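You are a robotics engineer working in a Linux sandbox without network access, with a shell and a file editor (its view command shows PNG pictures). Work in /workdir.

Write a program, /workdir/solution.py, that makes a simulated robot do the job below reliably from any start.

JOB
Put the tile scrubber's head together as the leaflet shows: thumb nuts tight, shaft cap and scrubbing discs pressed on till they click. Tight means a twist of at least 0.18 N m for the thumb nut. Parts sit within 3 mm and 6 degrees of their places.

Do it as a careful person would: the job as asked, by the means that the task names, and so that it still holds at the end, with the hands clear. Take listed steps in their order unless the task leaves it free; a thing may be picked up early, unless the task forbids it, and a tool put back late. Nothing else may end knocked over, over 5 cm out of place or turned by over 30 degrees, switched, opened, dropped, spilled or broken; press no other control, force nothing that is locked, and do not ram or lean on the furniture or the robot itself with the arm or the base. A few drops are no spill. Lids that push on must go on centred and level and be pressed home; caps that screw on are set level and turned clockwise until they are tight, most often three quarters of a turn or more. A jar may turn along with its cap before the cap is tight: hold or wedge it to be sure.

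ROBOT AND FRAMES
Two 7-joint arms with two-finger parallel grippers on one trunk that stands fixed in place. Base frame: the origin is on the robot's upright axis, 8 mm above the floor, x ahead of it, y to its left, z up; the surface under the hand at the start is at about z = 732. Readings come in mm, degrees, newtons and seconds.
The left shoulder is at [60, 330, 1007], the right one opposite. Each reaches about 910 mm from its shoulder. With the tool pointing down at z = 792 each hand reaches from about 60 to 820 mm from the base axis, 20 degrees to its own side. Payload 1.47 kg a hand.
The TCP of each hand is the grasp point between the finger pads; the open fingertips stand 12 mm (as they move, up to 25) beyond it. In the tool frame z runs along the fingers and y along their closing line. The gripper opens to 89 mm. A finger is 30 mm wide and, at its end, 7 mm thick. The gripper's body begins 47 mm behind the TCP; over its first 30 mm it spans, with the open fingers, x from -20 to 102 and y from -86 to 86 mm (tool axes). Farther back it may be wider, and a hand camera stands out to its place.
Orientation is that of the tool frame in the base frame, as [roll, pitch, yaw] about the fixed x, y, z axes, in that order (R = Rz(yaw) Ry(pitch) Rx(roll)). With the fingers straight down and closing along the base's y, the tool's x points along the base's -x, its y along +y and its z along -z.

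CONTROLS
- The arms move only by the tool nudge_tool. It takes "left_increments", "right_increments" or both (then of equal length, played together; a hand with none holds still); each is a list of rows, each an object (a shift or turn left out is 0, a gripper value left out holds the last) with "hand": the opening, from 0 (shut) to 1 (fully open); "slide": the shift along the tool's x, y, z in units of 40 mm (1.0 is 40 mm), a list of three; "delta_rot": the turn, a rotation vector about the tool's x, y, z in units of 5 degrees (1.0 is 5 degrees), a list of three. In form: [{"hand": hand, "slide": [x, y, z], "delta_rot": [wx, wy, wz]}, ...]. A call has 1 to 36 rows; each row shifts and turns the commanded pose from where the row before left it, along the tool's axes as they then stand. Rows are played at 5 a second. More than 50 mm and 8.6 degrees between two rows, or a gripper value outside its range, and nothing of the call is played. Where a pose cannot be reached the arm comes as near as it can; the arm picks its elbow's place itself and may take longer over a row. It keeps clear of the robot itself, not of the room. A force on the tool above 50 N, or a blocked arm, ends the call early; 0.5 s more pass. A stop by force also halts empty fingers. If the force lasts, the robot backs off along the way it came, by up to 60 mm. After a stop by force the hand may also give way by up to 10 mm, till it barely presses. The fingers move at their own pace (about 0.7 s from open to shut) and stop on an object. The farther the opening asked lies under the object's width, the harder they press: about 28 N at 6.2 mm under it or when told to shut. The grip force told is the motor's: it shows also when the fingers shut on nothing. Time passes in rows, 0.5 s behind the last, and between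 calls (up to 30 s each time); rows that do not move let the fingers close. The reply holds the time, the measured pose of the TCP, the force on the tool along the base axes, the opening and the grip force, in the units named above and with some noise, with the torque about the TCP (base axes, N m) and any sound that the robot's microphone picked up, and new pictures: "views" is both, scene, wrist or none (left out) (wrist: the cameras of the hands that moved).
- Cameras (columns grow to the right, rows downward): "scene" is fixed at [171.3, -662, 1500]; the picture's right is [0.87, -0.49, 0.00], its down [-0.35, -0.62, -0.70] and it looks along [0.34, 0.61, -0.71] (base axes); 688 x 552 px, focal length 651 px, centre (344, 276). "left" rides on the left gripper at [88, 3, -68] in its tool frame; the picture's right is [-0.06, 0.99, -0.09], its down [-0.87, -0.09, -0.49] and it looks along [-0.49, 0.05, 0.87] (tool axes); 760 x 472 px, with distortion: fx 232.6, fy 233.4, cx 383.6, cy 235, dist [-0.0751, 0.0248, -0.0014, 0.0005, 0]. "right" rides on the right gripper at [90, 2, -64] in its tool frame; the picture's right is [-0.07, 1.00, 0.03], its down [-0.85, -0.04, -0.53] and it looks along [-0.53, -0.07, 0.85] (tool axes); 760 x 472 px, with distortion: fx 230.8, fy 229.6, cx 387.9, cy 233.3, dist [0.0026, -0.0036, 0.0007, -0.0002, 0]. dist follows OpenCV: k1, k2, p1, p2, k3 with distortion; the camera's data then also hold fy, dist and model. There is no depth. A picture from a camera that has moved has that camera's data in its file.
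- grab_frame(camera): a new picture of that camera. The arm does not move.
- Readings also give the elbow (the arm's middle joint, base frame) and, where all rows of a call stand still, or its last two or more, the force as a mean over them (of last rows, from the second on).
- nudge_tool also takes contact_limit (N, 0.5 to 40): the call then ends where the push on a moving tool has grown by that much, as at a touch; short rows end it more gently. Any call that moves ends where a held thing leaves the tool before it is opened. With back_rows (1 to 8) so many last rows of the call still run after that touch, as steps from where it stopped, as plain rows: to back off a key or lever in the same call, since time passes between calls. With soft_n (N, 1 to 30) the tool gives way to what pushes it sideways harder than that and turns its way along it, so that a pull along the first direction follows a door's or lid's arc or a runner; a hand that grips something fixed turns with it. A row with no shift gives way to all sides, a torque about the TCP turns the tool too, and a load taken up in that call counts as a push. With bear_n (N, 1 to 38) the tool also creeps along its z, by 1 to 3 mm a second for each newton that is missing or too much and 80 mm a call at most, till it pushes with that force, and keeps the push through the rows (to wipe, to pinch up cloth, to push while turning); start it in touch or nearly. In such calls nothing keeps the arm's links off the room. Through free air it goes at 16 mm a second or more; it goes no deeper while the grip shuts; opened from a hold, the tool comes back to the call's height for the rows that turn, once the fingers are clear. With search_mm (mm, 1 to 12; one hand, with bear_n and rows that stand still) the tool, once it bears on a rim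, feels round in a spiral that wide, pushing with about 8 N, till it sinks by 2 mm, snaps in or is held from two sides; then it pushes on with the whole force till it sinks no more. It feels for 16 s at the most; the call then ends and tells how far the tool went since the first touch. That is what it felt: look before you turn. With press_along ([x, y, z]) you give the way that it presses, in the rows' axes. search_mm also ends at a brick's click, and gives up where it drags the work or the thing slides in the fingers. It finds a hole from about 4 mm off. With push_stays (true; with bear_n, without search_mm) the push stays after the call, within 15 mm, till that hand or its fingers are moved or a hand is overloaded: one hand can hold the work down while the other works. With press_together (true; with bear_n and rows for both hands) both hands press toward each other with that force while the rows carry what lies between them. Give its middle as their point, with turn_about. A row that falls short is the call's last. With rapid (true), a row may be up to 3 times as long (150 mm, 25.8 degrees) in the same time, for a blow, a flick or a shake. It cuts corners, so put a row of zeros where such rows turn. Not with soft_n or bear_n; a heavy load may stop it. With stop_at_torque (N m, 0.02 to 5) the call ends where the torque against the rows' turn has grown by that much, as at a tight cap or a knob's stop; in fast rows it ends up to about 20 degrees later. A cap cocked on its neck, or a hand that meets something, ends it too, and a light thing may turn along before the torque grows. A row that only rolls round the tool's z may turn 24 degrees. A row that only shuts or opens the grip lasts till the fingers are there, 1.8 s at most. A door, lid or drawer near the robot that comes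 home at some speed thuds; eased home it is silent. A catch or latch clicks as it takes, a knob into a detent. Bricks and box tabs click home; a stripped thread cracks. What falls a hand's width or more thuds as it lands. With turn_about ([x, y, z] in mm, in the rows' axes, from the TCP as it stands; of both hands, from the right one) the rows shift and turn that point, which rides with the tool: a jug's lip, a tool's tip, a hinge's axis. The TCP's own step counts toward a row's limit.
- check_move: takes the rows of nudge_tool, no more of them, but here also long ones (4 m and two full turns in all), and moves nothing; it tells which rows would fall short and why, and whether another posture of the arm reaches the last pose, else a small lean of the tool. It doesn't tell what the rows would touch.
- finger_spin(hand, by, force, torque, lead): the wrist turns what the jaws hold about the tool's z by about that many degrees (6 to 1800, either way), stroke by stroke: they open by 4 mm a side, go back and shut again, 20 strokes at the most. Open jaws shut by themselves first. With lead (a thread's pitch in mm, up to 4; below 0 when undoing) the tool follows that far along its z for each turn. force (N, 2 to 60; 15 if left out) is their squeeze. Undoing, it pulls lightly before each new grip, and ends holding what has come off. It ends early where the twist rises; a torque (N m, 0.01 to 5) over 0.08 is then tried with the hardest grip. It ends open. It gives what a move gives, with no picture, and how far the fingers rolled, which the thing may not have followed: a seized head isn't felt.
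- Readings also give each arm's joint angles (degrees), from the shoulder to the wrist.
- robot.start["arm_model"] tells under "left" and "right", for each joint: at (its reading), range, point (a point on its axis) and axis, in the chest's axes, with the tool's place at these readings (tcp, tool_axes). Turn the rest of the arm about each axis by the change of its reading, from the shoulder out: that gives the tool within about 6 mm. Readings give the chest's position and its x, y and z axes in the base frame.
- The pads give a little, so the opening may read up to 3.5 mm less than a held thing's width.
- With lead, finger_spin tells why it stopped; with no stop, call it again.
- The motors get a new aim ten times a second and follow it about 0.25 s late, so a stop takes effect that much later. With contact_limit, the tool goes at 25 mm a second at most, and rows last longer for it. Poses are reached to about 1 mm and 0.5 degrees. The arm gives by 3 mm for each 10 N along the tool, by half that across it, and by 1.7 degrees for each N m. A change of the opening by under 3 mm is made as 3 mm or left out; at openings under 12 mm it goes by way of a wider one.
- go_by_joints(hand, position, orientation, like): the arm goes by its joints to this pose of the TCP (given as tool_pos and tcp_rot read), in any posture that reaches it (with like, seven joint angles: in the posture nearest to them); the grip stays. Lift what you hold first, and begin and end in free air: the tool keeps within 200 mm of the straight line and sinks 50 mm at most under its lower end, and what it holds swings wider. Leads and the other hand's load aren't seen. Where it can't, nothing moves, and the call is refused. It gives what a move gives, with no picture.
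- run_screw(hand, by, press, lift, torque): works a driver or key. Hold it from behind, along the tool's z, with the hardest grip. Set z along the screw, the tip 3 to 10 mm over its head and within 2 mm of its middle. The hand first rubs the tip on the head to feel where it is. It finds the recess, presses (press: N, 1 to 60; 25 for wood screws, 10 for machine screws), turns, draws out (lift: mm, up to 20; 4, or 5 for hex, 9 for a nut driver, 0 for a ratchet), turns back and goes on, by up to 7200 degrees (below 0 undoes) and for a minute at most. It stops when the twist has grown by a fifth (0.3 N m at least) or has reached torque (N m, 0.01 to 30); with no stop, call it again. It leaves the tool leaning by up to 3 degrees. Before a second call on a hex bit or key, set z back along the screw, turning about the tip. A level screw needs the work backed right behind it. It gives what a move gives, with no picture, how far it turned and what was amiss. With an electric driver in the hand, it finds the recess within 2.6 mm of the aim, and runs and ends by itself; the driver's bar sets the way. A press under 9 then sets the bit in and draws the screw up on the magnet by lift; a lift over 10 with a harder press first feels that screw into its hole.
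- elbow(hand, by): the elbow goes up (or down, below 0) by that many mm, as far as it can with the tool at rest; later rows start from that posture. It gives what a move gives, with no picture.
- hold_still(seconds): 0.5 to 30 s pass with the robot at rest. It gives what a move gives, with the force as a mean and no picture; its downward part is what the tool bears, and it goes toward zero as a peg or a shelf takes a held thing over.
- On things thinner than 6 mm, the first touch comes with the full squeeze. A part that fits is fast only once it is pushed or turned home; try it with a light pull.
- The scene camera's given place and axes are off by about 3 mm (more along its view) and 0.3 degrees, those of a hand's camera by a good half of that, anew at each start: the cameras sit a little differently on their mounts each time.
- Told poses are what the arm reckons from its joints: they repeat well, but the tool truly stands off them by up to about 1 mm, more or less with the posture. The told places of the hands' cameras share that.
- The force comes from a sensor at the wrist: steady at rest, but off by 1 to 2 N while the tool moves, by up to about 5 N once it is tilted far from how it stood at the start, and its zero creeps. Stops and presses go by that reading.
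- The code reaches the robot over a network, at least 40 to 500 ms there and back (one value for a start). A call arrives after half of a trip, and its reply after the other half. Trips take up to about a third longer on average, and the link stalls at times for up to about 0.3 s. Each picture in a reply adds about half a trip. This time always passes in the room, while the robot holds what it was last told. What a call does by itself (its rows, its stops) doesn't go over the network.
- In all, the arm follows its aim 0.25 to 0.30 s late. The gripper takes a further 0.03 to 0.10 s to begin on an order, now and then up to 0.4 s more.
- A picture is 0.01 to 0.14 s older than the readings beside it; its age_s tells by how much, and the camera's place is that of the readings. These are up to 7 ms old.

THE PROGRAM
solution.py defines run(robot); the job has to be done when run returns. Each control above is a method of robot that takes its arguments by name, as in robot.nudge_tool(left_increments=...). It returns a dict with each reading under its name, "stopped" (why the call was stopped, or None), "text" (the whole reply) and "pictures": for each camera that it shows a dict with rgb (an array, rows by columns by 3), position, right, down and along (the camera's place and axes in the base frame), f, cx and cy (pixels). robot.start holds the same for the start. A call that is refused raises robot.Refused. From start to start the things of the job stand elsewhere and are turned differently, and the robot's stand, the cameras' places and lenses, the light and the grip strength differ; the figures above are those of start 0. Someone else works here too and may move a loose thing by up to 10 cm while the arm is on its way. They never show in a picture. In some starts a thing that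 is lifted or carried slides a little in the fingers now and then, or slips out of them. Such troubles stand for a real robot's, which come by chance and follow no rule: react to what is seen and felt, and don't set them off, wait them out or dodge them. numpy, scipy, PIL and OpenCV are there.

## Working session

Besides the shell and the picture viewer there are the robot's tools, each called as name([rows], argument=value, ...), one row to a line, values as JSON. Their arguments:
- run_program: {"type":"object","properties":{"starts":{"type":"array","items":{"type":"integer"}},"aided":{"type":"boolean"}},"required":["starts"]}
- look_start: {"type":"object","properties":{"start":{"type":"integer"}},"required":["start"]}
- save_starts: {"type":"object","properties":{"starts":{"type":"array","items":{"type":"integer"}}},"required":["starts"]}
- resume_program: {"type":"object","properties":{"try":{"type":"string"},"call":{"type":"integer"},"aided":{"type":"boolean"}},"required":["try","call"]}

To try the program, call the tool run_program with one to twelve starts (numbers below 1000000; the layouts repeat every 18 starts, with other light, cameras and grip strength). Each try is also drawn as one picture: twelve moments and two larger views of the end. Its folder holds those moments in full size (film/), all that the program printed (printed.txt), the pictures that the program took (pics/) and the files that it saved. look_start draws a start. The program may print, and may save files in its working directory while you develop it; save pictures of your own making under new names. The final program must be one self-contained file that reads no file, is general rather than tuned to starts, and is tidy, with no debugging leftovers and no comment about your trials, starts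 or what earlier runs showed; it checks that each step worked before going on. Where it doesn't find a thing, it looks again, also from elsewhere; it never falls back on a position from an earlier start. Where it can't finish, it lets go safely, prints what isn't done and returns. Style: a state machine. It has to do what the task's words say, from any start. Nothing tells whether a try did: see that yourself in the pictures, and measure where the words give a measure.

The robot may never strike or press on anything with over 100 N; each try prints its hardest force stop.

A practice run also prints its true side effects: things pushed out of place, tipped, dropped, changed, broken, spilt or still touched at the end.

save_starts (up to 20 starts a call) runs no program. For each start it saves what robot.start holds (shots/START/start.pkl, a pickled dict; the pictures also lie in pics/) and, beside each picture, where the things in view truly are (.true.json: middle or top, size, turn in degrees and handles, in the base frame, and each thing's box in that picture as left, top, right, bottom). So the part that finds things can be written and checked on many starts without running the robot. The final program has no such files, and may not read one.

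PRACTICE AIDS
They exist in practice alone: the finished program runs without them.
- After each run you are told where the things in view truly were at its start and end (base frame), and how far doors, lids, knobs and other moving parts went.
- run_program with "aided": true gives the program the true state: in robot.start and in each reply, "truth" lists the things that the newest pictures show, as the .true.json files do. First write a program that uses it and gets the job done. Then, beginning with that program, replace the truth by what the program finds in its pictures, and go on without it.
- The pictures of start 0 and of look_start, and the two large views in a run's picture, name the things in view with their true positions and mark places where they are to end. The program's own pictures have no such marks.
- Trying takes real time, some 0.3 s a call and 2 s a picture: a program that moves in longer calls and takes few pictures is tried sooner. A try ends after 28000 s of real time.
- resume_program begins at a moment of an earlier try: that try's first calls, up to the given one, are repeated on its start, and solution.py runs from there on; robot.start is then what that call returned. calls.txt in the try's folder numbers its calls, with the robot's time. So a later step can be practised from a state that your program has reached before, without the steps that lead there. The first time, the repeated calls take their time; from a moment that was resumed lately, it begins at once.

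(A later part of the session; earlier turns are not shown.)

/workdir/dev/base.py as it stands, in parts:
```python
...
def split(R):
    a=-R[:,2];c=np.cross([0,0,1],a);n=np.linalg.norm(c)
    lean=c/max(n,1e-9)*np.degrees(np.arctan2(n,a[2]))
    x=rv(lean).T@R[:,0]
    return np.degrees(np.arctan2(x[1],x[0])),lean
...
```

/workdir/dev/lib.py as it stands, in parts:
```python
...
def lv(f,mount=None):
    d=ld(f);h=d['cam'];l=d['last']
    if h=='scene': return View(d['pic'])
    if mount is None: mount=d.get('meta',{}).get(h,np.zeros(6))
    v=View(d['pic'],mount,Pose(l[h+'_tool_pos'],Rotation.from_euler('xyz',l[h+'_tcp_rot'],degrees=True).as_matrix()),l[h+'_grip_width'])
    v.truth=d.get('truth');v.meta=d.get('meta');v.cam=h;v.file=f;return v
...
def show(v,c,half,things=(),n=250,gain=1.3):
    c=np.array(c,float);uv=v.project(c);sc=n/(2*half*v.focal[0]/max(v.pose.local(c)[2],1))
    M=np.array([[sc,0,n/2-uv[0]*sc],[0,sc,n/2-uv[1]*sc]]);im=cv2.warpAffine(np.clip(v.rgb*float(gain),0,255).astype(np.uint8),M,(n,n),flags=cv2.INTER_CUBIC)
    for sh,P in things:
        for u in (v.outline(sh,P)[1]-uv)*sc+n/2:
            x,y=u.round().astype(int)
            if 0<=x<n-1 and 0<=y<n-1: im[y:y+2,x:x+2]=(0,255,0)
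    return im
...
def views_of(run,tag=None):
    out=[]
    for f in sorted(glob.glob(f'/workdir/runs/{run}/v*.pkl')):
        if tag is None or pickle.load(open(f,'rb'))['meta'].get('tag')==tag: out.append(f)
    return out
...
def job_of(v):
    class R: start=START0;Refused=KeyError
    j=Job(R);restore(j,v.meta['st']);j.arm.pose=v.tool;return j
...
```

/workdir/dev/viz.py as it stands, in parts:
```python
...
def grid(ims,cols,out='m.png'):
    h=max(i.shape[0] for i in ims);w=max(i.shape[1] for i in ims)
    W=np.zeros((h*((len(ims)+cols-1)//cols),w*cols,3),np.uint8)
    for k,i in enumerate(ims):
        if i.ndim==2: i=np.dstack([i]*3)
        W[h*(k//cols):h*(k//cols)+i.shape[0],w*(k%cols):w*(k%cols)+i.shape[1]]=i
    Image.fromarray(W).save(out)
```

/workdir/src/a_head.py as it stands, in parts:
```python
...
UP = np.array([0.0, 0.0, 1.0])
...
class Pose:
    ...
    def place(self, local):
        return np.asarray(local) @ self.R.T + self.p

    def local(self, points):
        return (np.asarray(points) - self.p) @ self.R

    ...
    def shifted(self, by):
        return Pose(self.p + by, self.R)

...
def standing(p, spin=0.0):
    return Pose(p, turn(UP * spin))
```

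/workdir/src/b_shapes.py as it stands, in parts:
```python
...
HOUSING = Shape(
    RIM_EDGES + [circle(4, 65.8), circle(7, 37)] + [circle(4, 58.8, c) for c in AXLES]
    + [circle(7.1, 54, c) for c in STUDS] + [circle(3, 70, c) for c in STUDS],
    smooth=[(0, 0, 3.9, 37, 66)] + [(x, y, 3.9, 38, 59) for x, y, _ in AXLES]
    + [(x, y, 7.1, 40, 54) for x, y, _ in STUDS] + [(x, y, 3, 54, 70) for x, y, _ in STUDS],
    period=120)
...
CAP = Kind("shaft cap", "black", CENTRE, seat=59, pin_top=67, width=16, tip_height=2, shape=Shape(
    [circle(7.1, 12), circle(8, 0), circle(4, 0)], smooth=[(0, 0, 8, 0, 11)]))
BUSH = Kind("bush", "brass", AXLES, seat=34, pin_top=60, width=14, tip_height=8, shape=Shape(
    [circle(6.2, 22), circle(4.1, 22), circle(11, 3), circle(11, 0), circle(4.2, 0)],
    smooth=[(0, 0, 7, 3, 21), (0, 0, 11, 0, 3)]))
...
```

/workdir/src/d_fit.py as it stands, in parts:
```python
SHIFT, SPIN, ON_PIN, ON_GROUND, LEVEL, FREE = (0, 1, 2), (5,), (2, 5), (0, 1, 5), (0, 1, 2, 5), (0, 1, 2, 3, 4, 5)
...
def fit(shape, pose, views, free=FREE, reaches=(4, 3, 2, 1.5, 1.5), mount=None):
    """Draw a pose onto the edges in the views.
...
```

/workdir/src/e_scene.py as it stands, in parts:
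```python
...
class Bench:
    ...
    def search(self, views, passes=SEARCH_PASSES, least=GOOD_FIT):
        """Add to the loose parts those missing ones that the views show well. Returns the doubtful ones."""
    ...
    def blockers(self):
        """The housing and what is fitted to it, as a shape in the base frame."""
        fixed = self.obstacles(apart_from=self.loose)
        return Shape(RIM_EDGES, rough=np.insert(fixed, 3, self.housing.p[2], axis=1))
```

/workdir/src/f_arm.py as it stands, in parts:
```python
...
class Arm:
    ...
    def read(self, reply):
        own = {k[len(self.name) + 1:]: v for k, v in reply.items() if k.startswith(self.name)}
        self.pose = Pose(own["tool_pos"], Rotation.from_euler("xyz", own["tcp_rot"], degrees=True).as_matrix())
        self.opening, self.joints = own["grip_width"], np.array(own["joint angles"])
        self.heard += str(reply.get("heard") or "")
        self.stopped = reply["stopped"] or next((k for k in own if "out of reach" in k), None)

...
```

```bash
cd /workdir && grep -n "does not go on" runs/020_start105/log.txt; n=$(grep -n "TROUBLE the gear does not" runs/020_start105/log.txt | cut -d: -f1); sed -n "$((n-48)),$((n+6))p" runs/020_start105/log.txt | sed -e 's/ |J.* T\[/ T[/' -e 's/nudge_ //' -e "s/,\?'stops so far': '[^']*'//" -e 's/the force on the tool changed by as much[^}]*}/touch}/' | grep -v " check " | cut -c1-330
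```

```text
344:# TROUBLE the gear does not go on
175 t281.7 r n=4 contact_limit=4.0 P[443.4,-72.2,846.3] R[-180.0,0.0,13.9] F[1.0,0.7,0.2] Tz0.0 w20.6 {'stopped': "stopped in row 4 (right hand): touch} T[-0.01,-0.06,0.0] g28.1 rt409
# height 42.01 [-0.76 -0.23]
176 t299.0 r n=5 bear_n=8 search_mm=3 P[444.1,-70.9,845.2] R[178.5,1.1,14.7] F[-2.7,-5.4,10.3] Tz0.01 w20.6 {'the right tool went since the first touch': [0.7,1.0,-0.6]} T[-0.1,0.09,0.01] g27.8 rt499
# searched 40.86 [-1.46 -1.53]
177 t300.2 r n=2 contact_limit=4.0 P[443.7,-71.0,845.6] R[178.4,1.1,14.7] F[-0.7,-2.8,3.6] Tz-0.02 w20.6 {'stopped': "stopped in row 2 (right hand): touch} T[-0.01,0.0,-0.02] g27.6 rt505
# height 41.26 [-1.06 -1.43]
178 t308.7 r n=5 bear_n=8 search_mm=3 P[443.0,-71.3,845.6] R[178.7,0.5,14.6] F[0.5,-0.9,1.9] Tz-0.01 w20.6 {'stopped': 'stopped in row 5 (right hand): it sank and bears again,or is held from two sides; the commanded pose is now the measured one','the right tool went since the first touch': [-0.8,-0.2,0.1]} T[0.02,-0.02,-0.01] g2
# searched 41.28 [-0.36 -1.13]
179 t309.9 r n=2 contact_limit=4.0 P[442.8,-71.3,845.8] R[178.7,0.4,14.6] F[0.1,-0.5,1.7] Tz-0.01 w20.6 {'stopped': "stopped in row 2 (right hand): touch} T[0.02,-0.05,-0.01] g27.8 rt555
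# height 41.49 [-0.16 -1.13]
180 t317.0 r n=5 bear_n=8 search_mm=3 P[442.8,-72.6,845.9] R[179.4,-0.6,14.9] F[-0.1,0.3,1.5] Tz0.0 w20.6 {'stopped': 'stopped in row 5 (right hand): it sank and bears again,or is held from two sides; the commanded pose is now the measured one','the right tool went since the first touch': [-0.5,-1.7,0.3]} T[0.02,-0.03,0.0] g27.8
# searched 41.63 [-0.16  0.17]
181 t318.1 r n=2 contact_limit=4.0 P[442.9,-72.5,845.8] R[179.5,-0.6,14.9] F[0.1,0.6,0.7] Tz0.0 w20.6 {'stopped': "stopped in row 2 (right hand): touch} T[0.05,-0.06,0.0] g27.9 rt598
# height 41.53 [-0.26  0.07]
182 t327.4 r n=5 bear_n=8 search_mm=3 P[442.9,-73.1,845.8] R[-179.8,-1.3,15.2] F[0.0,0.7,1.3] Tz-0.02 w20.6 {'stopped': 'stopped in row 5 (right hand): it sank and bears again,or is held from two sides; the commanded pose is now the measured one','the right tool went since the first touch': [-0.7,-1.2,0.6]} T[0.04,-0.06,-0.02] g
# searched 41.58 [-0.26  0.67]
183 t328.6 r n=2 contact_limit=4.0 P[443.0,-73.0,845.8] R[-179.8,-1.3,15.2] F[-0.4,0.2,1.2] Tz0.0 w20.6 {'stopped': "stopped in row 2 (right hand): touch} T[0.0,-0.02,0.0] g27.5 rt648
# height 41.58 [-0.36  0.57]
184 t336.1 r n=5 bear_n=8 search_mm=3 P[443.3,-71.4,845.6] R[179.3,-0.9,15.4] F[-0.8,-0.9,1.4] Tz0.01 w20.6 {'stopped': 'stopped in row 5 (right hand): it sank and bears again,or is held from two sides; the commanded pose is now the measured one','the right tool went since the first touch': [0.3,1.6,0.1]} T[0.01,-0.04,0.01] g28.
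# searched 41.35 [-0.66 -1.03]
185 t337.2 r n=2 contact_limit=4.0 P[443.2,-71.5,845.8] R[179.3,-0.8,15.4] F[-0.6,-0.4,0.6] Tz-0.01 w20.6 {'stopped': "stopped in row 2 (right hand): touch} T[0.0,-0.05,-0.01] g27.7 rt695
# height 41.54 [-0.56 -0.93]
186 t338.2 r n=5 bear_n=8 search_mm=3 P[443.3,-71.6,845.7] R[179.3,-0.9,15.4] F[0.0,-0.2,0.5] Tz0.0 w20.6 {'stopped': 'stopped in row 2 (right hand): the force on the tool passed its limit at 50 N (the readings are from after the stop); the commanded pose is now the measured one'} T[0.01,-0.05,0.0] g27.8 rt701
# searched 41.45 [-0.66 -0.83]
187 t339.3 r n=2 contact_limit=4.0 P[443.2,-71.5,845.6] R[179.3,-0.8,15.4] F[-0.7,-0.4,1.0] Tz-0.01 w20.6 {'stopped': "stopped in row 2 (right hand): touch} T[0.0,-0.02,-0.01] g28.2 rt707
# height 41.34 [-0.56 -0.93]
188 t345.5 r n=5 bear_n=8 search_mm=3 P[442.4,-72.9,845.7] R[180.0,-2.1,15.3] F[0.3,0.3,1.3] Tz0.0 w20.6 {'stopped': 'stopped in row 5 (right hand): it sank and bears again,or is held from two sides; the commanded pose is now the measured one','the right tool went since the first touch': [-1.2,-1.5,0.4]} T[0.02,-0.05,0.0] g27.7 
# searched 41.54 [0.24 0.47]
189 t346.6 r n=2 contact_limit=4.0 P[442.4,-72.7,845.7] R[179.9,-2.1,15.4] F[0.3,0.8,0.2] Tz-0.01 w20.6 {'stopped': "stopped in row 2 (right hand): touch} T[0.0,-0.06,-0.01] g28.4 rt746
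# height 41.53 [0.24 0.27]
190 t355.6 r n=5 bear_n=8 search_mm=3 P[443.3,-71.5,845.5] R[179.5,-1.5,15.4] F[-0.8,-0.7,1.4] Tz-0.01 w20.6 {'stopped': 'stopped in row 5 (right hand): it sank and bears again,or is held from two sides; the commanded pose is now the measured one','the right tool went since the first touch': [0.9,0.9,0.1]} T[0.0,0.01,-0.01] g27.
# searched 41.29 [-0.66 -0.93]
191 t356.6 r n=2 contact_limit=4.0 P[443.1,-71.6,845.7] R[179.5,-1.5,15.4] F[-0.6,-0.6,1.4] Tz-0.01 w20.6 {'stopped': "stopped in row 2 (right hand): touch} T[0.03,0.01,-0.01] g27.7 rt795
# height 41.49 [-0.46 -0.83]
192 t360.0 r n=5 bear_n=8 search_mm=3 P[442.5,-72.0,845.5] R[179.5,-1.8,15.3] F[0.1,0.0,1.1] Tz0.0 w20.6 {'stopped': 'stopped in row 5 (right hand): the force on the tool passed its limit at 50 N (the readings are from after the stop); the commanded pose is now the measured one','the right tool went since the first touch': [-0.9
# searched 41.31 [ 0.14 -0.43]
193 t361.1 r n=2 contact_limit=4.0 P[442.4,-72.0,845.5] R[179.5,-1.9,15.3] F[0.2,-0.1,1.0] Tz-0.01 w20.6 {'stopped': "stopped in row 2 (right hand): touch} T[-0.02,-0.02,-0.01] g28.0 rt821
# height 41.32 [ 0.24 -0.43]
194 t362.4 r n=5 bear_n=8 search_mm=3 P[443.2,-71.8,845.6] R[179.5,-1.8,15.3] F[-0.8,-0.5,1.7] Tz-0.01 w20.6 {'stopped': 'stopped in row 3 (right hand): the force on the tool passed its limit at 50 N (the readings are from after the stop); the commanded pose is now the measured one'} T[-0.01,0.0,-0.01] g27.7 rt828
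# searched 41.41 [-0.56 -0.63]
195 t363.5 r n=2 contact_limit=4.0 P[443.2,-71.9,845.6] R[179.5,-1.8,15.3] F[-0.7,-0.6,1.5] Tz-0.02 w20.6 {'stopped': "stopped in row 2 (right hand): touch} T[-0.01,-0.01,-0.02] g27.8 rt835
# height 41.41 [-0.56 -0.53]
196 t372.4 r n=5 bear_n=8 search_mm=3 P[442.9,-73.3,845.5] R[-179.7,-2.3,15.9] F[-0.5,0.9,1.2] Tz-0.01 w20.6 {'stopped': 'stopped in row 5 (right hand): it sank and bears again,or is held from two sides; the commanded pose is now the measured one','the right tool went since the first touch': [-0.2,-1.9,0.3]} T[0.0,0.01,-0.01] g2
# searched 41.36 [-0.26  0.87]
197 t373.6 r n=2 contact_limit=4.0 P[442.9,-73.3,845.4] R[-179.7,-2.3,15.9] F[-0.6,0.2,1.2] Tz-0.01 w20.6 {'stopped': "stopped in row 2 (right hand): touch} T[-0.01,0.01,-0.01] g28.2 rt891
# height 41.26 [-0.26  0.87]
198 t383.1 r n=5 bear_n=8 search_mm=3 P[442.1,-74.0,845.7] R[-179.2,-3.5,15.6] F[-0.2,0.6,1.7] Tz-0.01 w20.6 {'stopped': 'stopped in row 5 (right hand): it sank and bears again,or is held from two sides; the commanded pose is now the measured one','the right tool went since the first touch': [-1.2,-0.8,0.2]} T[-0.02,0.02,-0.01] 
# searched 41.67 [0.54 1.57]
# TROUBLE the gear does not go on
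# STATE recover
# STATE set_down
# set down costs [8.56 8.56 8.56]
200 t387.0 r n=12 P[371.9,-197.8,819.9] R[179.8,0.2,0.1] F[-0.4,0.1,-0.9] Tz0.01 w20.6 {} T[-0.01,-0.03,0.01] g27.8 rt952
201 t388.9 r n=10 contact_limit=2.5 P[372.9,-198.2,812.0] R[179.8,0.2,0.0] F[-0.4,-0.1,0.0] Tz-0.01 w20.6 {'stopped': "stopped in row 6 (right hand): touch} T[-0.02,0.0,-0.01] g28.3 rt957
```

```bash
cd /workdir && cat > dev/t3.py <<'P'
exec(open('dev/lib.py').read())
ims=[]
fs=views_of('020_start101','inspect')
print(fs)
V=[lv(f) for f in fs[-8:-4]];j=job_of(V[0]);p=j.part
ims+=[show(v,p.middle,25,[]) for v in V]
v=lv(views_of('020_start111','verify')[-1]);j=job_of(v);b=j.bench
seat=standing(b.housing.place(j.place+34*UP))
v.blockers=b.blockers()
for up in (-3,0,3):
    print(up,fit(BUSH.shape,seat.shifted(up*UP),[v],SPIN)[1],fit(BUSH.shape,seat.shifted(up*UP),[v],ON_GROUND)[1],fit(BUSH.shape,seat.shifted(up*UP),[v],ON_GROUND)[0].p-seat.p)
    ims.append(show(v,seat.p+11*UP,25,[(BUSH.shape,seat.shifted(up*UP))]))
ims.append(show(v,seat.p+11*UP,110,[(HOUSING,b.housing)]))
print(b.housing.local(v.pose.p))
viz.grid(ims,4)
P
python3 dev/t3.py; cat dev/viz.py | head -20
```

```text
['/workdir/runs/020_start101/v0401.pkl', '/workdir/runs/020_start101/v0403.pkl', '/workdir/runs/020_start101/v0405.pkl', '/workdir/runs/020_start101/v0407.pkl', '/workdir/runs/020_start101/v0523.pkl', '/workdir/runs/020_start101/v0525.pkl', '/workdir/runs/020_start101/v0527.pkl', '/workdir/runs/020_start101/v0529.pkl', '/workdir/runs/020_start101/v0585.pkl', '/workdir/runs/020_start101/v0587.pkl', '/workdir/runs/020_start101/v0589.pkl', '/workdir/runs/020_start101/v0591.pkl']
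-3 0.5584122332006674 0.5662643698339976 [-0.2  -0.15 -3.  ]
0 0.5281268628050497 0.5391841319906018 [-0.1  -0.02  0.  ]
3 0.3822279944129987 0.4970397196579952 [ 1.51 -0.49  3.  ]
[123.69 -26.63 173.9 ]
import numpy as np, cv2, pickle, json
from PIL import Image
def load(f):
    if f.endswith('.pkl'): return pickle.load(open(f,'rb'))['pic']
    d=json.load(open(f[:-4]+'.json')); d={k:(np.array(v) if isinstance(v,list) else v) for k,v in d.items()}
    d['rgb']=np.array(Image.open(f).convert('RGB')); return d
def proj(p,X):
    R=np.array([p['right'],p['down'],p['along']]);c=(np.asarray(X,float)-p['position'])@R.T
    x,y=c[...,0]/c[...,2],c[...,1]/c[...,2];k1,k2,p1,p2,k3=p.get('dist',np.zeros(5));r=x*x+y*y;g=1+r*(k1+r*(k2+r*k3))
    return np.stack([p['f']*(x*g+2*p1*x*y+p2*(r+2*x*x))+p['cx'],p.get('fy',p['f'])*(y*g+p1*(r+2*y*y)+2*p2*x*y)+p['cy']],-1)
def crop(p,c,half,n=300,gain=1.0):
    c=np.array(c,float);a=c-p['position'];a/=np.linalg.norm(a)
    u=np.cross(p['down'],a);u/=np.linalg.norm(u);v=np.cross(a,u)
    t=np.linspace(half,-half,n);X=c+t[None,:,None]*u+t[:,None,None]*v
    uv=proj(p,X).astype(np.float32)
    return np.clip(cv2.remap(p['rgb'],uv[...,0],uv[...,1],cv2.INTER_CUBIC)*gain,0,255).astype(np.uint8)
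def grid(ims,cols,out='m.png'):
    h=max(i.shape[0] for i in ims);w=max(i.shape[1] for i in ims)
    W=np.zeros((h*((len(ims)+cols-1)//cols),w*cols,3),np.uint8)
    for k,i in enumerate(ims):
```

View /workdir/m.png

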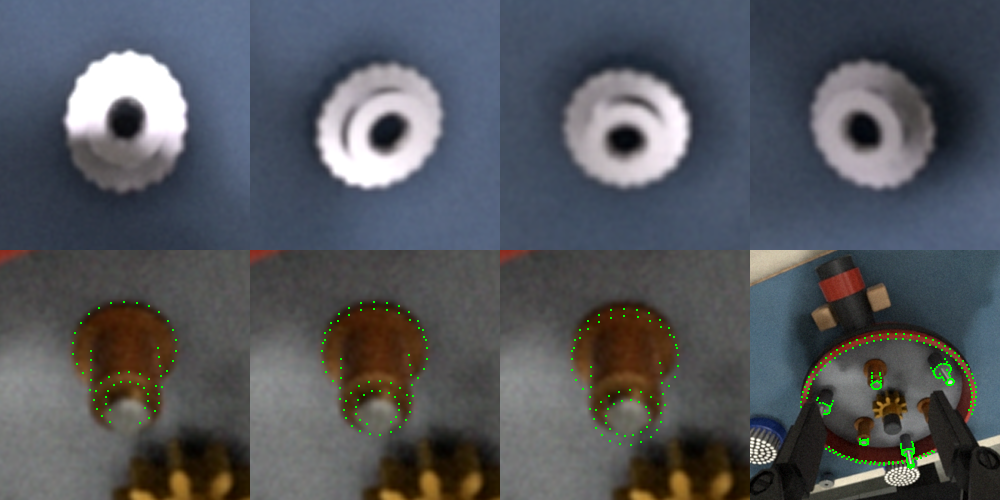

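```bash
cd /workdir && dev/lg 020_start105 160 175 200; dev/lg 020_start105 202 240 200 | grep -v "^[0-9]"; ls runs/020_start105/film
```

```text
# STATE pick
161 t265.0 r n=3 P[347.6,-137.1,825.0] R[8.7] F[-0.2,0.0,-0.2] Tz-0.01 w36.8 
# close 0.63 [ 0.18 -0.1   0.  ]
# two views [-0.03 -0.02  0.  ] free [ 0.08 -0.01  0.18]
163 t267.1 r n=5 cl=5 P[348.1,-136.7,804.2] R[8.7] F[-0.3,-0.1,-0.2] Tz-0.01 w36.8 
164 t268.4 r n=1 P[348.0,-136.7,804.3] R[8.7] F[-0.3,-0.3,0.1] Tz-0.01 w20.6 
# held [ 1.01 -0.03 43.7 ]
165 t269.7 r n=2 cl=10 P[348.1,-136.5,820.3] R[8.7] F[-0.1,-0.2,-0.6] Tz0.0 w20.6 
# STATE align
166 t272.5 r n=10 P[443.0,-71.5,873.0] R[10.4] F[-0.2,0.0,-0.7] Tz0.0 w20.6 
# inhand gear 0.35 [ 1.61 -0.79 -0.01] 16.05 free 0.45 [ 2.55  1.41 -0.87] [-4.63 -1.14  0.01]
# housing 0.72 [0.33 0.41 0.  ] -0.21
# pinion spin -16.88
168 t274.0 r n=1 P[442.5,-73.4,872.2] R[13.9] F[-0.2,-0.1,-0.4] Tz0.0 w20.6 
169 t275.1 r n=2 cl=5 P[442.8,-72.1,863.7] R[13.9] F[-0.2,0.1,-0.5] Tz0.0 w20.6 
170 t276.0 r n=1 P[442.9,-72.1,863.7] R[13.9] F[-0.3,0.1,-0.6] Tz0.0 w20.6 
171 t276.9 r n=1 P[442.7,-72.9,864.0] R[13.4] F[0.6,1.0,1.3] Tz-0.01 w20.6 
172 t277.8 r n=1 P[442.5,-72.5,863.7] R[13.3] F[1.3,0.9,1.4] Tz0.0 w20.6 
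173 t278.6 r n=1 P[442.9,-72.4,863.5] R[13.8] F[1.3,0.7,2.0] Tz-0.01 w20.6 
# miss [-0.26 -0.03 -0.2  -0.07 -0.12 -0.11]
# STATE insert
174 t280.1 r n=4 cl=4.0 P[443.1,-72.3,856.6] R[13.8] F[3.1,1.6,0.1] Tz0.0 w20.6 
175 t281.7 r n=4 cl=4.0 P[443.4,-72.2,846.3] R[13.9] F[1.0,0.7,0.2] Tz0.0 w20.6 { row 4: touch}
# height 42.01 [-0.76 -0.23]
# hunted 7 (0.12, 0, array([-159.,   39.,   16.])) (0.08, 0, array([-159.,   86.,   16.])) (0.07, 0, array([-251., -114.,    4.])) (0.06, 0, array([-220., -179.,    4.]))
# STATE choose
# PART gear [ -89.32 -166.06   18.98] 0.46 to [-21.   -36.37   0.  ]
# STATE approach
# grasp costs [1.28 1.28 1.28]
# grasp right (np.float64(-0.16863327295718525), array([0., 0., 0.])) 0.0 20.6 36.6 [ 0.   0.  27.2]
# STATE pick
# close 0.65 [-2.12 -0.05  0.  ]
# two views [0.32 0.   0.  ] free [2.18 0.04 2.95]
# held [-0.18 -0.   44.  ]
# STATE align
# inhand gear 0.58 [-0.96 -0.22 -0.  ] 0.26 free 0.73 [ 1.08 -0.31 -2.4 ] [ 0.29 -0.41  0.  ]
# housing 0.76 [-1.06 -0.89  0.  ] 0.73
# pinion spin 10.38
# miss [ 0.14 -0.13 -0.1   0.3  -0.33  0.04]
# STATE insert
# height 57.7 [-0.46 -0.03]
# searched 33.69 [2.54 0.57]
# height 34.19 [2.64 0.57]
# STATE fasten
# STATE verify
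# housing 0.67 [ 0.07 -0.25  0.  ] 0.09
# SEATED gear 0.75 -0.42 0
# STATE record
# STATE choose
# PART gear [  8.09 366.67  16.5 ] 0.0 to [-21.    36.37   0.  ]
# STATE approach
# grasp costs [1.36 1.36 1.36]
# grasp left (np.float64(4.264977869253135), array([0., 0., 0.])) 0.0 20.6 36.6 [ 0.   0.  27.2]
00_0s.png
01_46s.png
02_93s.png
03_130s.png
04_187s.png
05_260s.png
06_383s.png
07_527s.png
08_801s.png
09_950s.png
10_1153s.png
11_1332s.png
```

```bash
cd /workdir && cat > dev/stats.py <<'P'
import glob,re,sys,collections,numpy as np
np.set_printoptions(precision=2,suppress=True,linewidth=200)
IH=collections.defaultdict(list);SE=collections.defaultdict(list);CL=collections.defaultdict(list)
for r in sys.argv[1:]:
  for f in sorted(glob.glob(f'/workdir/runs/{r}_*/log.txt')):
    L=[l.strip() for l in open(f) if l[0]=='#'];run=f.split('/')[-2]
    for i,l in enumerate(L):
        if l.startswith('# PART'): kind=l[7:].split(' [')[0]
        if l.startswith('# inhand'):
            m=re.match(r'# inhand ([a-z ]+) ([\d.]+) \[([^\]]*)\] \S+ free ([\d.]+) \[([^\]]*)\]',l)
            d=np.array(m[3].split(),float);fr=np.array(m[5].split(),float)
            seq=[]
            for x in L[i+1:]:
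                if x.startswith(('# height','# searched')): seq.append(x[2]+x.split()[2])
                if x.startswith(('# SEATED','# pressed','# screwed','# TROUBLE','# STATE set_down')): seq.append(x[2:42]);break
            IH[m[1]].append((float(m[2]),np.hypot(*d[:2]),float(m[4]),fr,run,seq))
        if l.startswith('# SEATED'):
            t=l.split();SE[t[2]].append((float(t[3]),float(t[4])))
for k,v in IH.items():
    print(k,len(v),'score pct',np.percentile([x[0] for x in v],[2,5,10,25,50]),'shift',np.percentile([x[1] for x in v],[50,90,95]))
    for x in v:
        if x[0]<0.52 or x[1]>1.6 or any(s[0]=='s' and s[1]!='c' for s in x[5]): print('   ',x[0],round(x[1],1),x[2],x[3],x[4],' '.join(x[5])[:110])
for k,v in SE.items():
    v=np.array(v);print(k,len(v),np.sort(v[:,0])[:4],np.sort(v[:,1])[[0,1,2,3,-4,-3,-2,-1]])
P
python3 dev/stats.py 013 015 016 017 019 020
```

```text
Traceback (most recent call last):
  File "/workdir/dev/stats.py", line 18, in <module>
    t=l.split();SE[t[2]].append((float(t[3]),float(t[4])))
                                 ~~~~~^^^^^^
ValueError: could not convert string to float: 'cap'
```

```bash
cd /workdir && sed -i 's/SE\[t\[2\]\].append((float(t\[3\]),float(t\[4\])))/SE[t[2]].append((float(t[-3]),float(t[-2])))/' dev/stats.py && python3 dev/stats.py 015 016 017 019 020
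```

```text
pinion 41 score pct [0.63 0.63 0.66 0.73 0.75] shift [0.43 0.76 0.79]
    0.73 0.4 0.74 [-0.33 -0.25  0.15] 019_start20 h64.0 s36.01 h35.91 SEATED pinion 0.55 -0.06 0
shaft cap 42 score pct [0.47 0.56 0.58 0.66 0.72] shift [0.52 0.9  1.12]
    0.51 0.3 0.56 [-2.31 -0.07  2.54] 017_start13 h60.6 pressed snap 20 1.57 -0.13
    0.72 0.8 0.74 [-0.74 -0.32 -0.04] 020_start100 h64.0 s60.2 h60.3 pressed snap 26 2.15 0.15
    0.73 0.7 0.71 [ 0.22  0.8  -0.75] 020_start102 h64.9 s60.09 h60.19 pressed snap 20 1.52 0.22
    0.31 1.5 0.36 [-1.76  0.87  0.85] 020_start103 STATE set_down
    0.71 0.6 0.73 [-1.27 -0.47  0.61] 020_start105 h64.3 s59.69 h59.79 pressed snap 26 1.29 -0.71
bush 118 score pct [0.54 0.58 0.61 0.69 0.78] shift [0.39 0.92 1.  ]
    0.81 0.5 0.79 [-0.26 -0.59  0.41] 015_start0 h57.2 s33.39 h33.49 SEATED bush 0.68 0.22 0
    0.77 0.9 0.8 [-1.02 -0.68  0.23] 015_start10 h56.91 s33.08 h33.08 SEATED bush 0.64 -0.5 0
    0.48 0.4 0.6 [-3.13  0.62  4.67] 015_start3 h33.9 SEATED bush 0.51 -0.56 0
    0.86 0.3 0.87 [-0.6  -0.41  0.54] 015_start4 h47.6 s33.0 h33.1 SEATED bush 0.71 -0.8 0
    0.61 1.7 0.74 [-0.8   0.36  2.55] 016_start11 h35.0 SEATED bush 0.53 0.72 0
    0.87 0.3 0.87 [-0.45 -0.6   0.62] 016_start11 h57.0 s33.31 h33.41 SEATED bush 0.69 0.11 0
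    0.5 0.5 0.59 [-3.4   0.61  3.63] 016_start3 h56.7 s32.7 h32.9 SEATED bush 0.48 0.8 0
    0.79 0.2 0.8 [-0.55  0.02  0.51] 016_start4 h57.8 s33.39 h33.29 SEATED bush 0.59 -0.34 0
    0.54 0.3 0.61 [-2.42 -0.22  2.98] 017_start1 h57.4 s33.21 h33.41 SEATED bush 0.5 0.1 0
    0.78 0.4 0.78 [-0.49 -0.63  0.36] 017_start14 h58.2 s33.4 h33.3 SEATED bush 0.66 0.33 0
    0.8 2.2 0.82 [-1.26 -0.49 -0.98] 017_start14 STATE set_down
    0.74 1.3 0.75 [-1.31 -1.44  0.29] 017_start14 h58.51 s33.69 h33.79 SEATED bush 0.58 0.22 0
    0.84 0.5 0.85 [-0.16  0.47 -0.11] 017_start15 h57.4 s33.3 h33.6 SEATED bush 0.77 -0.48 0
    0.79 0.6 0.78 [-0.27 -0.06 -0.11] 017_start17 h57.6 s33.1 h33.3 SEATED bush 0.65 -0.29 0
    0.91 0.4 0.9 [-0.47  0.32  0.21] 017_start5 h57.1 s33.22 h33.12 SEATED bush 0.71 -0.39 0
    0.68 1.0 0.8 [-0.89  0.08  1.9 ] 017_start8 h36.6 s33.69 h33.8 SEATED bush 0.53 0.58 0
    0.67 0.8 0.68 [-1.77 -1.25  1.8 ] 017_start9 h57.0 s32.99 h32.89 SEATED bush 0.58 -0.08 0
    0.84 0.4 0.84 [-0.72  0.08  0.44] 019_start20 h57.4 s33.01 h33.11 SEATED bush 0.63 1.03 0
    0.79 0.2 0.79 [-0.34  0.07  0.18] 019_start20 h57.4 s33.29 h33.29 SEATED bush 0.66 -0.36 0
    0.77 0.4 0.75 [-0.15 -0.33 -0.32] 019_start21 h57.0 s32.89 h32.99 SEATED bush 0.62 -0.97 0
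    0.77 0.7 0.78 [-0.8  -0.29  0.33] 019_start29 h56.5 s32.6 h32.6 SEATED bush 0.5 -1.56 0
    0.78 0.5 0.8 [-0.04  0.18 -0.52] 019_start36 h57.2 s33.2 h33.3 SEATED bush 0.67 -0.14 0
    0.94 0.2 0.94 [-0.15  0.18  0.44] 020_start100 h57.2 s33.2 h33.4 SEATED bush 0.7 -0.21 0
    0.73 0.2 0.74 [-0.44  0.07  0.45] 020_start101 h57.1 s33.4 h33.4 SEATED bush 0.52 0.69 0
    0.84 1.0 0.89 [-0.49 -1.28 -0.36] 020_start101 h57.1 s33.41 h33.51 SEATED bush 0.83 -0.75 0
    0.87 0.9 0.89 [-1.28 -0.03  0.53] 020_start104 h57.6 s31.5 h31.7 SEATED bush 0.73 -0.24 0
    0.68 0.9 0.66 [-0.9   0.66 -0.05] 020_start109 h57.11 s33.09 h33.09 SEATED bush 0.53 0.93 0
    0.56 0.4 0.59 [-2.05 -0.99  2.36] 020_start109 h57.3 s33.41 h33.51 SEATED bush 0.62 -0.13 0
gear 100 score pct [0.45 0.58 0.65 0.69 0.71] shift [0.39 0.82 1.06]
    0.72 0.2 0.83 [-1.47  0.4   0.86] 015_start7 h67.01 s66.63 h66.93 s66.13 h66.63 s66.14 h67.14 s65.56 h66.36 s65.88 h66.37 s65.76 h66.17 s66.28 h66.86 s66.4
    0.68 0.7 0.77 [-1.74  0.74  2.26] 015_start7 h46.3 s39.7 h38.4 SEATED gear 0.58 -0.32 0
    0.7 0.5 0.69 [-0.69  0.91  0.65] 016_start3 h51.7 s36.4 h36.3 SEATED gear 0.73 -0.66 0
    0.63 0.3 0.69 [ 0.96 -0.05 -1.5 ] 017_start14 h54.2 s35.9 h35.6 SEATED gear 0.6 0.71 0
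    0.72 0.8 0.78 [ 0.24 -0.1  -1.64] 017_start14 h53.2 s42.11 h42.61 s36.23 h36.13 SEATED gear 0.75 1.8 0
    0.73 0.5 0.75 [-0.55 -0.38 -0.1 ] 017_start17 h51.9 s37.2 h37.2 SEATED gear 0.69 0.32 0
    0.45 1.1 0.69 [ 1.74 -0.42 -3.12] 019_start29 h51.31 s38.53 h38.63 SEATED gear 0.37 5.38 0
    0.72 0.0 0.76 [-0.78 -0.11  0.39] 019_start34 h44.6 s36.31 h36.21 SEATED gear 0.74 -0.51 0
    0.48 2.2 0.8 [-1.32 -0.1   4.09] 019_start36 h58.11 s39.4 h39.29 s39.18 h39.28 s39.14 h39.13 s39.38 h39.28 s38.44 h39.14 s38.94 h38.85 SEATED gear 0.8 1.02
    0.52 3.5 0.75 [-0.41 -0.06  4.93] 020_start100 STATE set_down
    0.35 1.8 0.45 [ 2.55  1.41 -0.87] 020_start105 h42.01 s40.86 h41.26 s41.28 h41.49 s41.63 h41.53 s41.58 h41.58 s41.35 h41.54 s41.45 h41.34 s41.54 h41.53 s41.2
    0.58 1.0 0.73 [ 1.08 -0.31 -2.4 ] 020_start105 h57.7 s33.69 h34.19 SEATED gear 0.75 -0.42 0
    0.74 0.3 0.77 [-0.75 -0.17  0.29] 020_start105 h39.0 s36.02 h35.92 SEATED gear 0.81 0.89 0
    0.76 0.1 0.76 [-0.27  0.05 -0.04] 020_start106 h40.3 s40.41 h40.52 s39.86 h39.86 s39.3 h39.59 s39.0 h39.11 s39.17 h39.27 s39.06 h39.06 s38.36 h38.67 SEATED g
    0.77 0.6 0.77 [-1.04 -0.41  0.34] 020_start108 h40.81 s36.01 h36.02 SEATED gear 0.82 -0.34 0
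    0.41 2.1 0.47 [0.09 0.63 2.77] 020_start110 STATE set_down
cover 31 score pct [0.23 0.25 0.42 0.5  0.61] shift [0.48 0.87 1.06]
    0.25 3.6 0.34 [ 1.12 -2.15  1.26] 016_start11 STATE set_down
    0.48 0.5 0.68 [-0.81 -0.21  1.01] 017_start15 h53.89 SEATED cover 0.51 -1.41 0
    0.25 0.6 0.26 [ 0.06  0.7  -0.25] 017_start17 STATE set_down
    0.45 0.5 0.66 [ 0.06 -0.04  1.2 ] 017_start5 STATE set_down
    0.65 0.1 0.7 [-0.11 -0.1   0.46] 017_start9 h70.5 s53.6 h53.6 SEATED cover 0.59 -0.67 0
    0.57 0.2 0.62 [-0.  -0.3  0.4] 019_start36 h71.1 s53.4 h53.5 SEATED cover 0.42 -0.06 0
    0.45 0.2 0.69 [-0.25  0.13  1.04] 020_start100 h69.7 s52.2 h52.2 SEATED cover 0.49 -1.26 0
    0.42 1.2 0.69 [-0.92  0.27  1.41] 020_start104 h53.9 SEATED cover 0.44 -1.74 0
    0.21 0.9 0.3 [0.12 0.33 0.32] 020_start105 STATE set_down
    0.45 0.6 0.67 [0.08 0.04 0.92] 020_start105 h54.1 SEATED cover 0.55 -0.57 0
thumb nut 76 score pct [0.46 0.5  0.56 0.61 0.65] shift [0.51 1.01 1.24]
    0.72 0.3 0.77 [-0.67 -0.09  0.63] 016_start11 h69.5 s63.71 h63.71 TROUBLE test drop scrubbing disc
    0.6 0.7 0.64 [-4.    0.02  2.77] 017_start14 h69.41 s62.7 h62.7 screwed True 1.64
    0.79 1.4 0.8 [-1.73 -0.5   0.58] 017_start17 h69.51 s63.11 h63.11 screwed True 1.48
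    0.45 6.0 0.73 [-2.96  0.27  7.82] 017_start8 STATE set_down
    0.71 0.6 0.74 [-2.72  0.15  1.58] 017_start8 h69.6 s63.8 h63.8 screwed True 0.43
    0.67 0.1 0.74 [-1.21 -0.1   1.42] 019_start25 h68.3 s63.2 h63.2 TROUBLE test drop thumb nut
    0.71 1.5 0.7 [-2.08 -0.34  0.59] 020_start101 h70.69 s63.49 h63.49 screwed True -0.23
    0.51 0.1 0.59 [-3.5   0.19  2.81] 020_start103 h64.1 screwed True 0.36
    0.47 0.8 0.58 [-4.58 -0.05  2.9 ] 020_start103 h67.9 s62.11 h62.1 screwed True 0.26
    0.46 0.7 0.52 [-1.64  0.24  1.79] 020_start104 h64.0 screwed True 0.26
    0.75 0.7 0.77 [-1.52 -0.21  0.68] 020_start105 h68.5 s62.5 h62.5 screwed True -0.31
    0.46 0.6 0.62 [-4.51  0.32  4.67] 020_start106 h68.1 s62.0 h62.0 screwed True -2.16
    0.71 0.3 0.76 [-1.47 -0.17  1.22] 020_start108 h70.9 s63.6 h63.6 screwed True 0.2
    0.61 1.3 0.67 [-3.38  0.01  1.37] 020_start109 h68.1 s63.71 h63.51 screwed True 0.35
scrubbing disc 66 score pct [0.33 0.41 0.48 0.54 0.61] shift [0.55 1.21 1.41]
    0.48 0.8 0.61 [0.03 0.31 0.99] 016_start2 h61.2 pressed snap 26 1.06 -0.04
    0.51 0.7 0.57 [-0.7   0.09  0.31] 017_start13 h60.9 pressed snap 26 1.87 0.37
    0.41 0.9 0.54 [-0.92  0.9   1.01] 017_start13 STATE set_down
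    0.43 1.0 0.6 [-1.51  0.36  0.96] 017_start13 STATE set_down
    0.48 0.7 0.62 [-0.87  0.3   0.88] 017_start13 h61.3 pressed snap 20 1.37 -0.03
    0.5 0.4 0.58 [-0.02 -0.24  0.57] 017_start15 h61.1 pressed snap 26 0.95 -0.45
    0.43 0.4 0.54 [-0.19 -0.36  0.74] 020_start103 h61.4 pressed snap 32 1.76 0.16
    0.41 0.4 0.66 [-0.98  0.49  1.17] 020_start104 h61.1 pressed snap 20 0.83 -0.47
    0.21 2.1 0.24 [2.45 0.26 0.5 ] 020_start104 STATE set_down
    0.3 3.5 0.31 [2.98 0.15 1.85] 020_start109 STATE set_down
pinion 41 [0.44 0.54 0.55 0.55] [-0.99 -0.95 -0.85 -0.82  0.16  0.18  0.21  0.65]
bush 117 [0.42 0.45 0.45 0.47] [-3.04 -1.69 -1.56 -1.55  0.8   0.85  0.93  1.03]
gear 96 [0.37 0.41 0.45 0.5 ] [-2.03 -2.   -1.28 -1.28  1.02  1.05  1.8   5.38]
cover 27 [0.4  0.42 0.44 0.44] [-1.74 -1.41 -1.26 -1.01 -0.13 -0.06  0.25  0.38]
```

```bash
cd /workdir && grep -H -A14 "PART shaft cap" runs/0{15,16,17,19,20}_*/log.txt | grep "inspected" | cut -c1-120; cat > dev/t3.py <<'P'
exec(open('dev/lib.py').read())
ims=[]
for r in sorted(glob.glob('runs/01[5679]_*'))+sorted(glob.glob('runs/020_*')):
    L=open(r+'/log.txt').read()
    import re
    if not re.search(r'PART shaft cap[^\n]*\n# STATE inspect',L): continue
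    for f in views_of(r[5:],'inspect'):
        v=lv(f);j=job_of(v)
        if j.part and j.part.kind is CAP and len(ims)<24: ims.append(show(v,j.part.middle,16,[],160,2.5));print(r,round(j.part.pose.tilt),end=';')
viz.grid(ims,8)
P
python3 dev/t3.py | cut -c1-600
```

```text
runs/015_start0/log.txt-# inspected [-32.37 -43.68  40.63] 4.77 0.56
runs/017_start8/log.txt-# inspected [-213.34 -158.2    -4.06] 90.17 0.72
runs/017_start8/log.txt-# inspected [-132.79 -208.41    5.95] 179.02 0.62
runs/017_start8/log.txt-# inspected [-135.77 -209.37    8.33] 86.71 0.61
runs/017_start9/log.txt-# inspected [-183.9    85.13   -5.33] 3.51 0.64
runs/017_start9/log.txt-# inspected [-183.79   85.45   -4.91] 3.59 0.66
runs/017_start9/log.txt-# inspected [-183.68   85.24   -5.46] 4.01 0.62
runs/017_start9/log.txt-# inspected [-69.21 231.19   8.11] 88.6 0.52
runs/017_start9/log.txt-# inspected [-79.12 248.34   8.31] 88.54 0.54
runs/019_start28/log.txt-# inspected [-153.68  238.3     5.55] 41.03 0.13
runs/019_start28/log.txt-# inspected [-38.01  82.27  25.57] 4.22 0.45
runs/019_start28/log.txt-# inspected [-38.04  82.38  25.94] 5.27 0.48
runs/019_start28/log.txt-# inspected [-212.89  316.33   -2.82] 95.85 0.09
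runs/019_start28/log.txt-# inspected [-193.84  322.3    -4.12] 28.25 0.22
runs/019_start28/log.txt-# inspected [-76.98  -6.3   47.85] 3.0 0.42
runs/019_start28/log.txt-# inspected [103.11 164.31   6.78] 135.92 0.29
runs/019_start28/log.txt-# inspected [-54.96  80.25   2.88] 6.09 0.24
runs/019_start28/log.txt-# inspected [ 21.1  -59.58  47.59] 1.88 0.39
runs/019_start28/log.txt-# inspected [-22.61 -53.22  41.19] 91.68 0.49
runs/019_start28/log.txt-# inspected [-75.85  -6.34  47.96] 8.74 0.4
runs/019_start29/log.txt-# inspected [-32.6  -49.73  40.79] 1.12 0.58
runs/019_start34/log.txt-# inspected [-184.26  137.35   -5.44] 4.17 0.55
runs/019_start34/log.txt-# inspected [-47.92  33.89  40.97] 3.46 0.62
runs/020_start103/log.txt-# inspected [-164.73  243.81    8.04] 88.99 0.41
runs/020_start106/log.txt-# inspected [-184.04  138.85   -5.22] 0.8 0.65
runs/015_start0 2;runs/015_start0 2;runs/015_start0 2;runs/015_start0 2;runs/017_start8 89;runs/017_start8 89;runs/017_start8 89;runs/017_start8 89;runs/017_start8 178;runs/017_start8 178;runs/017_start8 178;runs/017_start8 178;runs/017_start8 87;runs/017_start8 87;runs/017_start8 87;runs/017_start8 87;runs/017_start9 1;runs/017_start9 1;runs/017_start9 1;runs/017_start9 1;runs/017_start9 4;runs/017_start9 4;runs/017_start9 4;runs/017_start9 4;
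```

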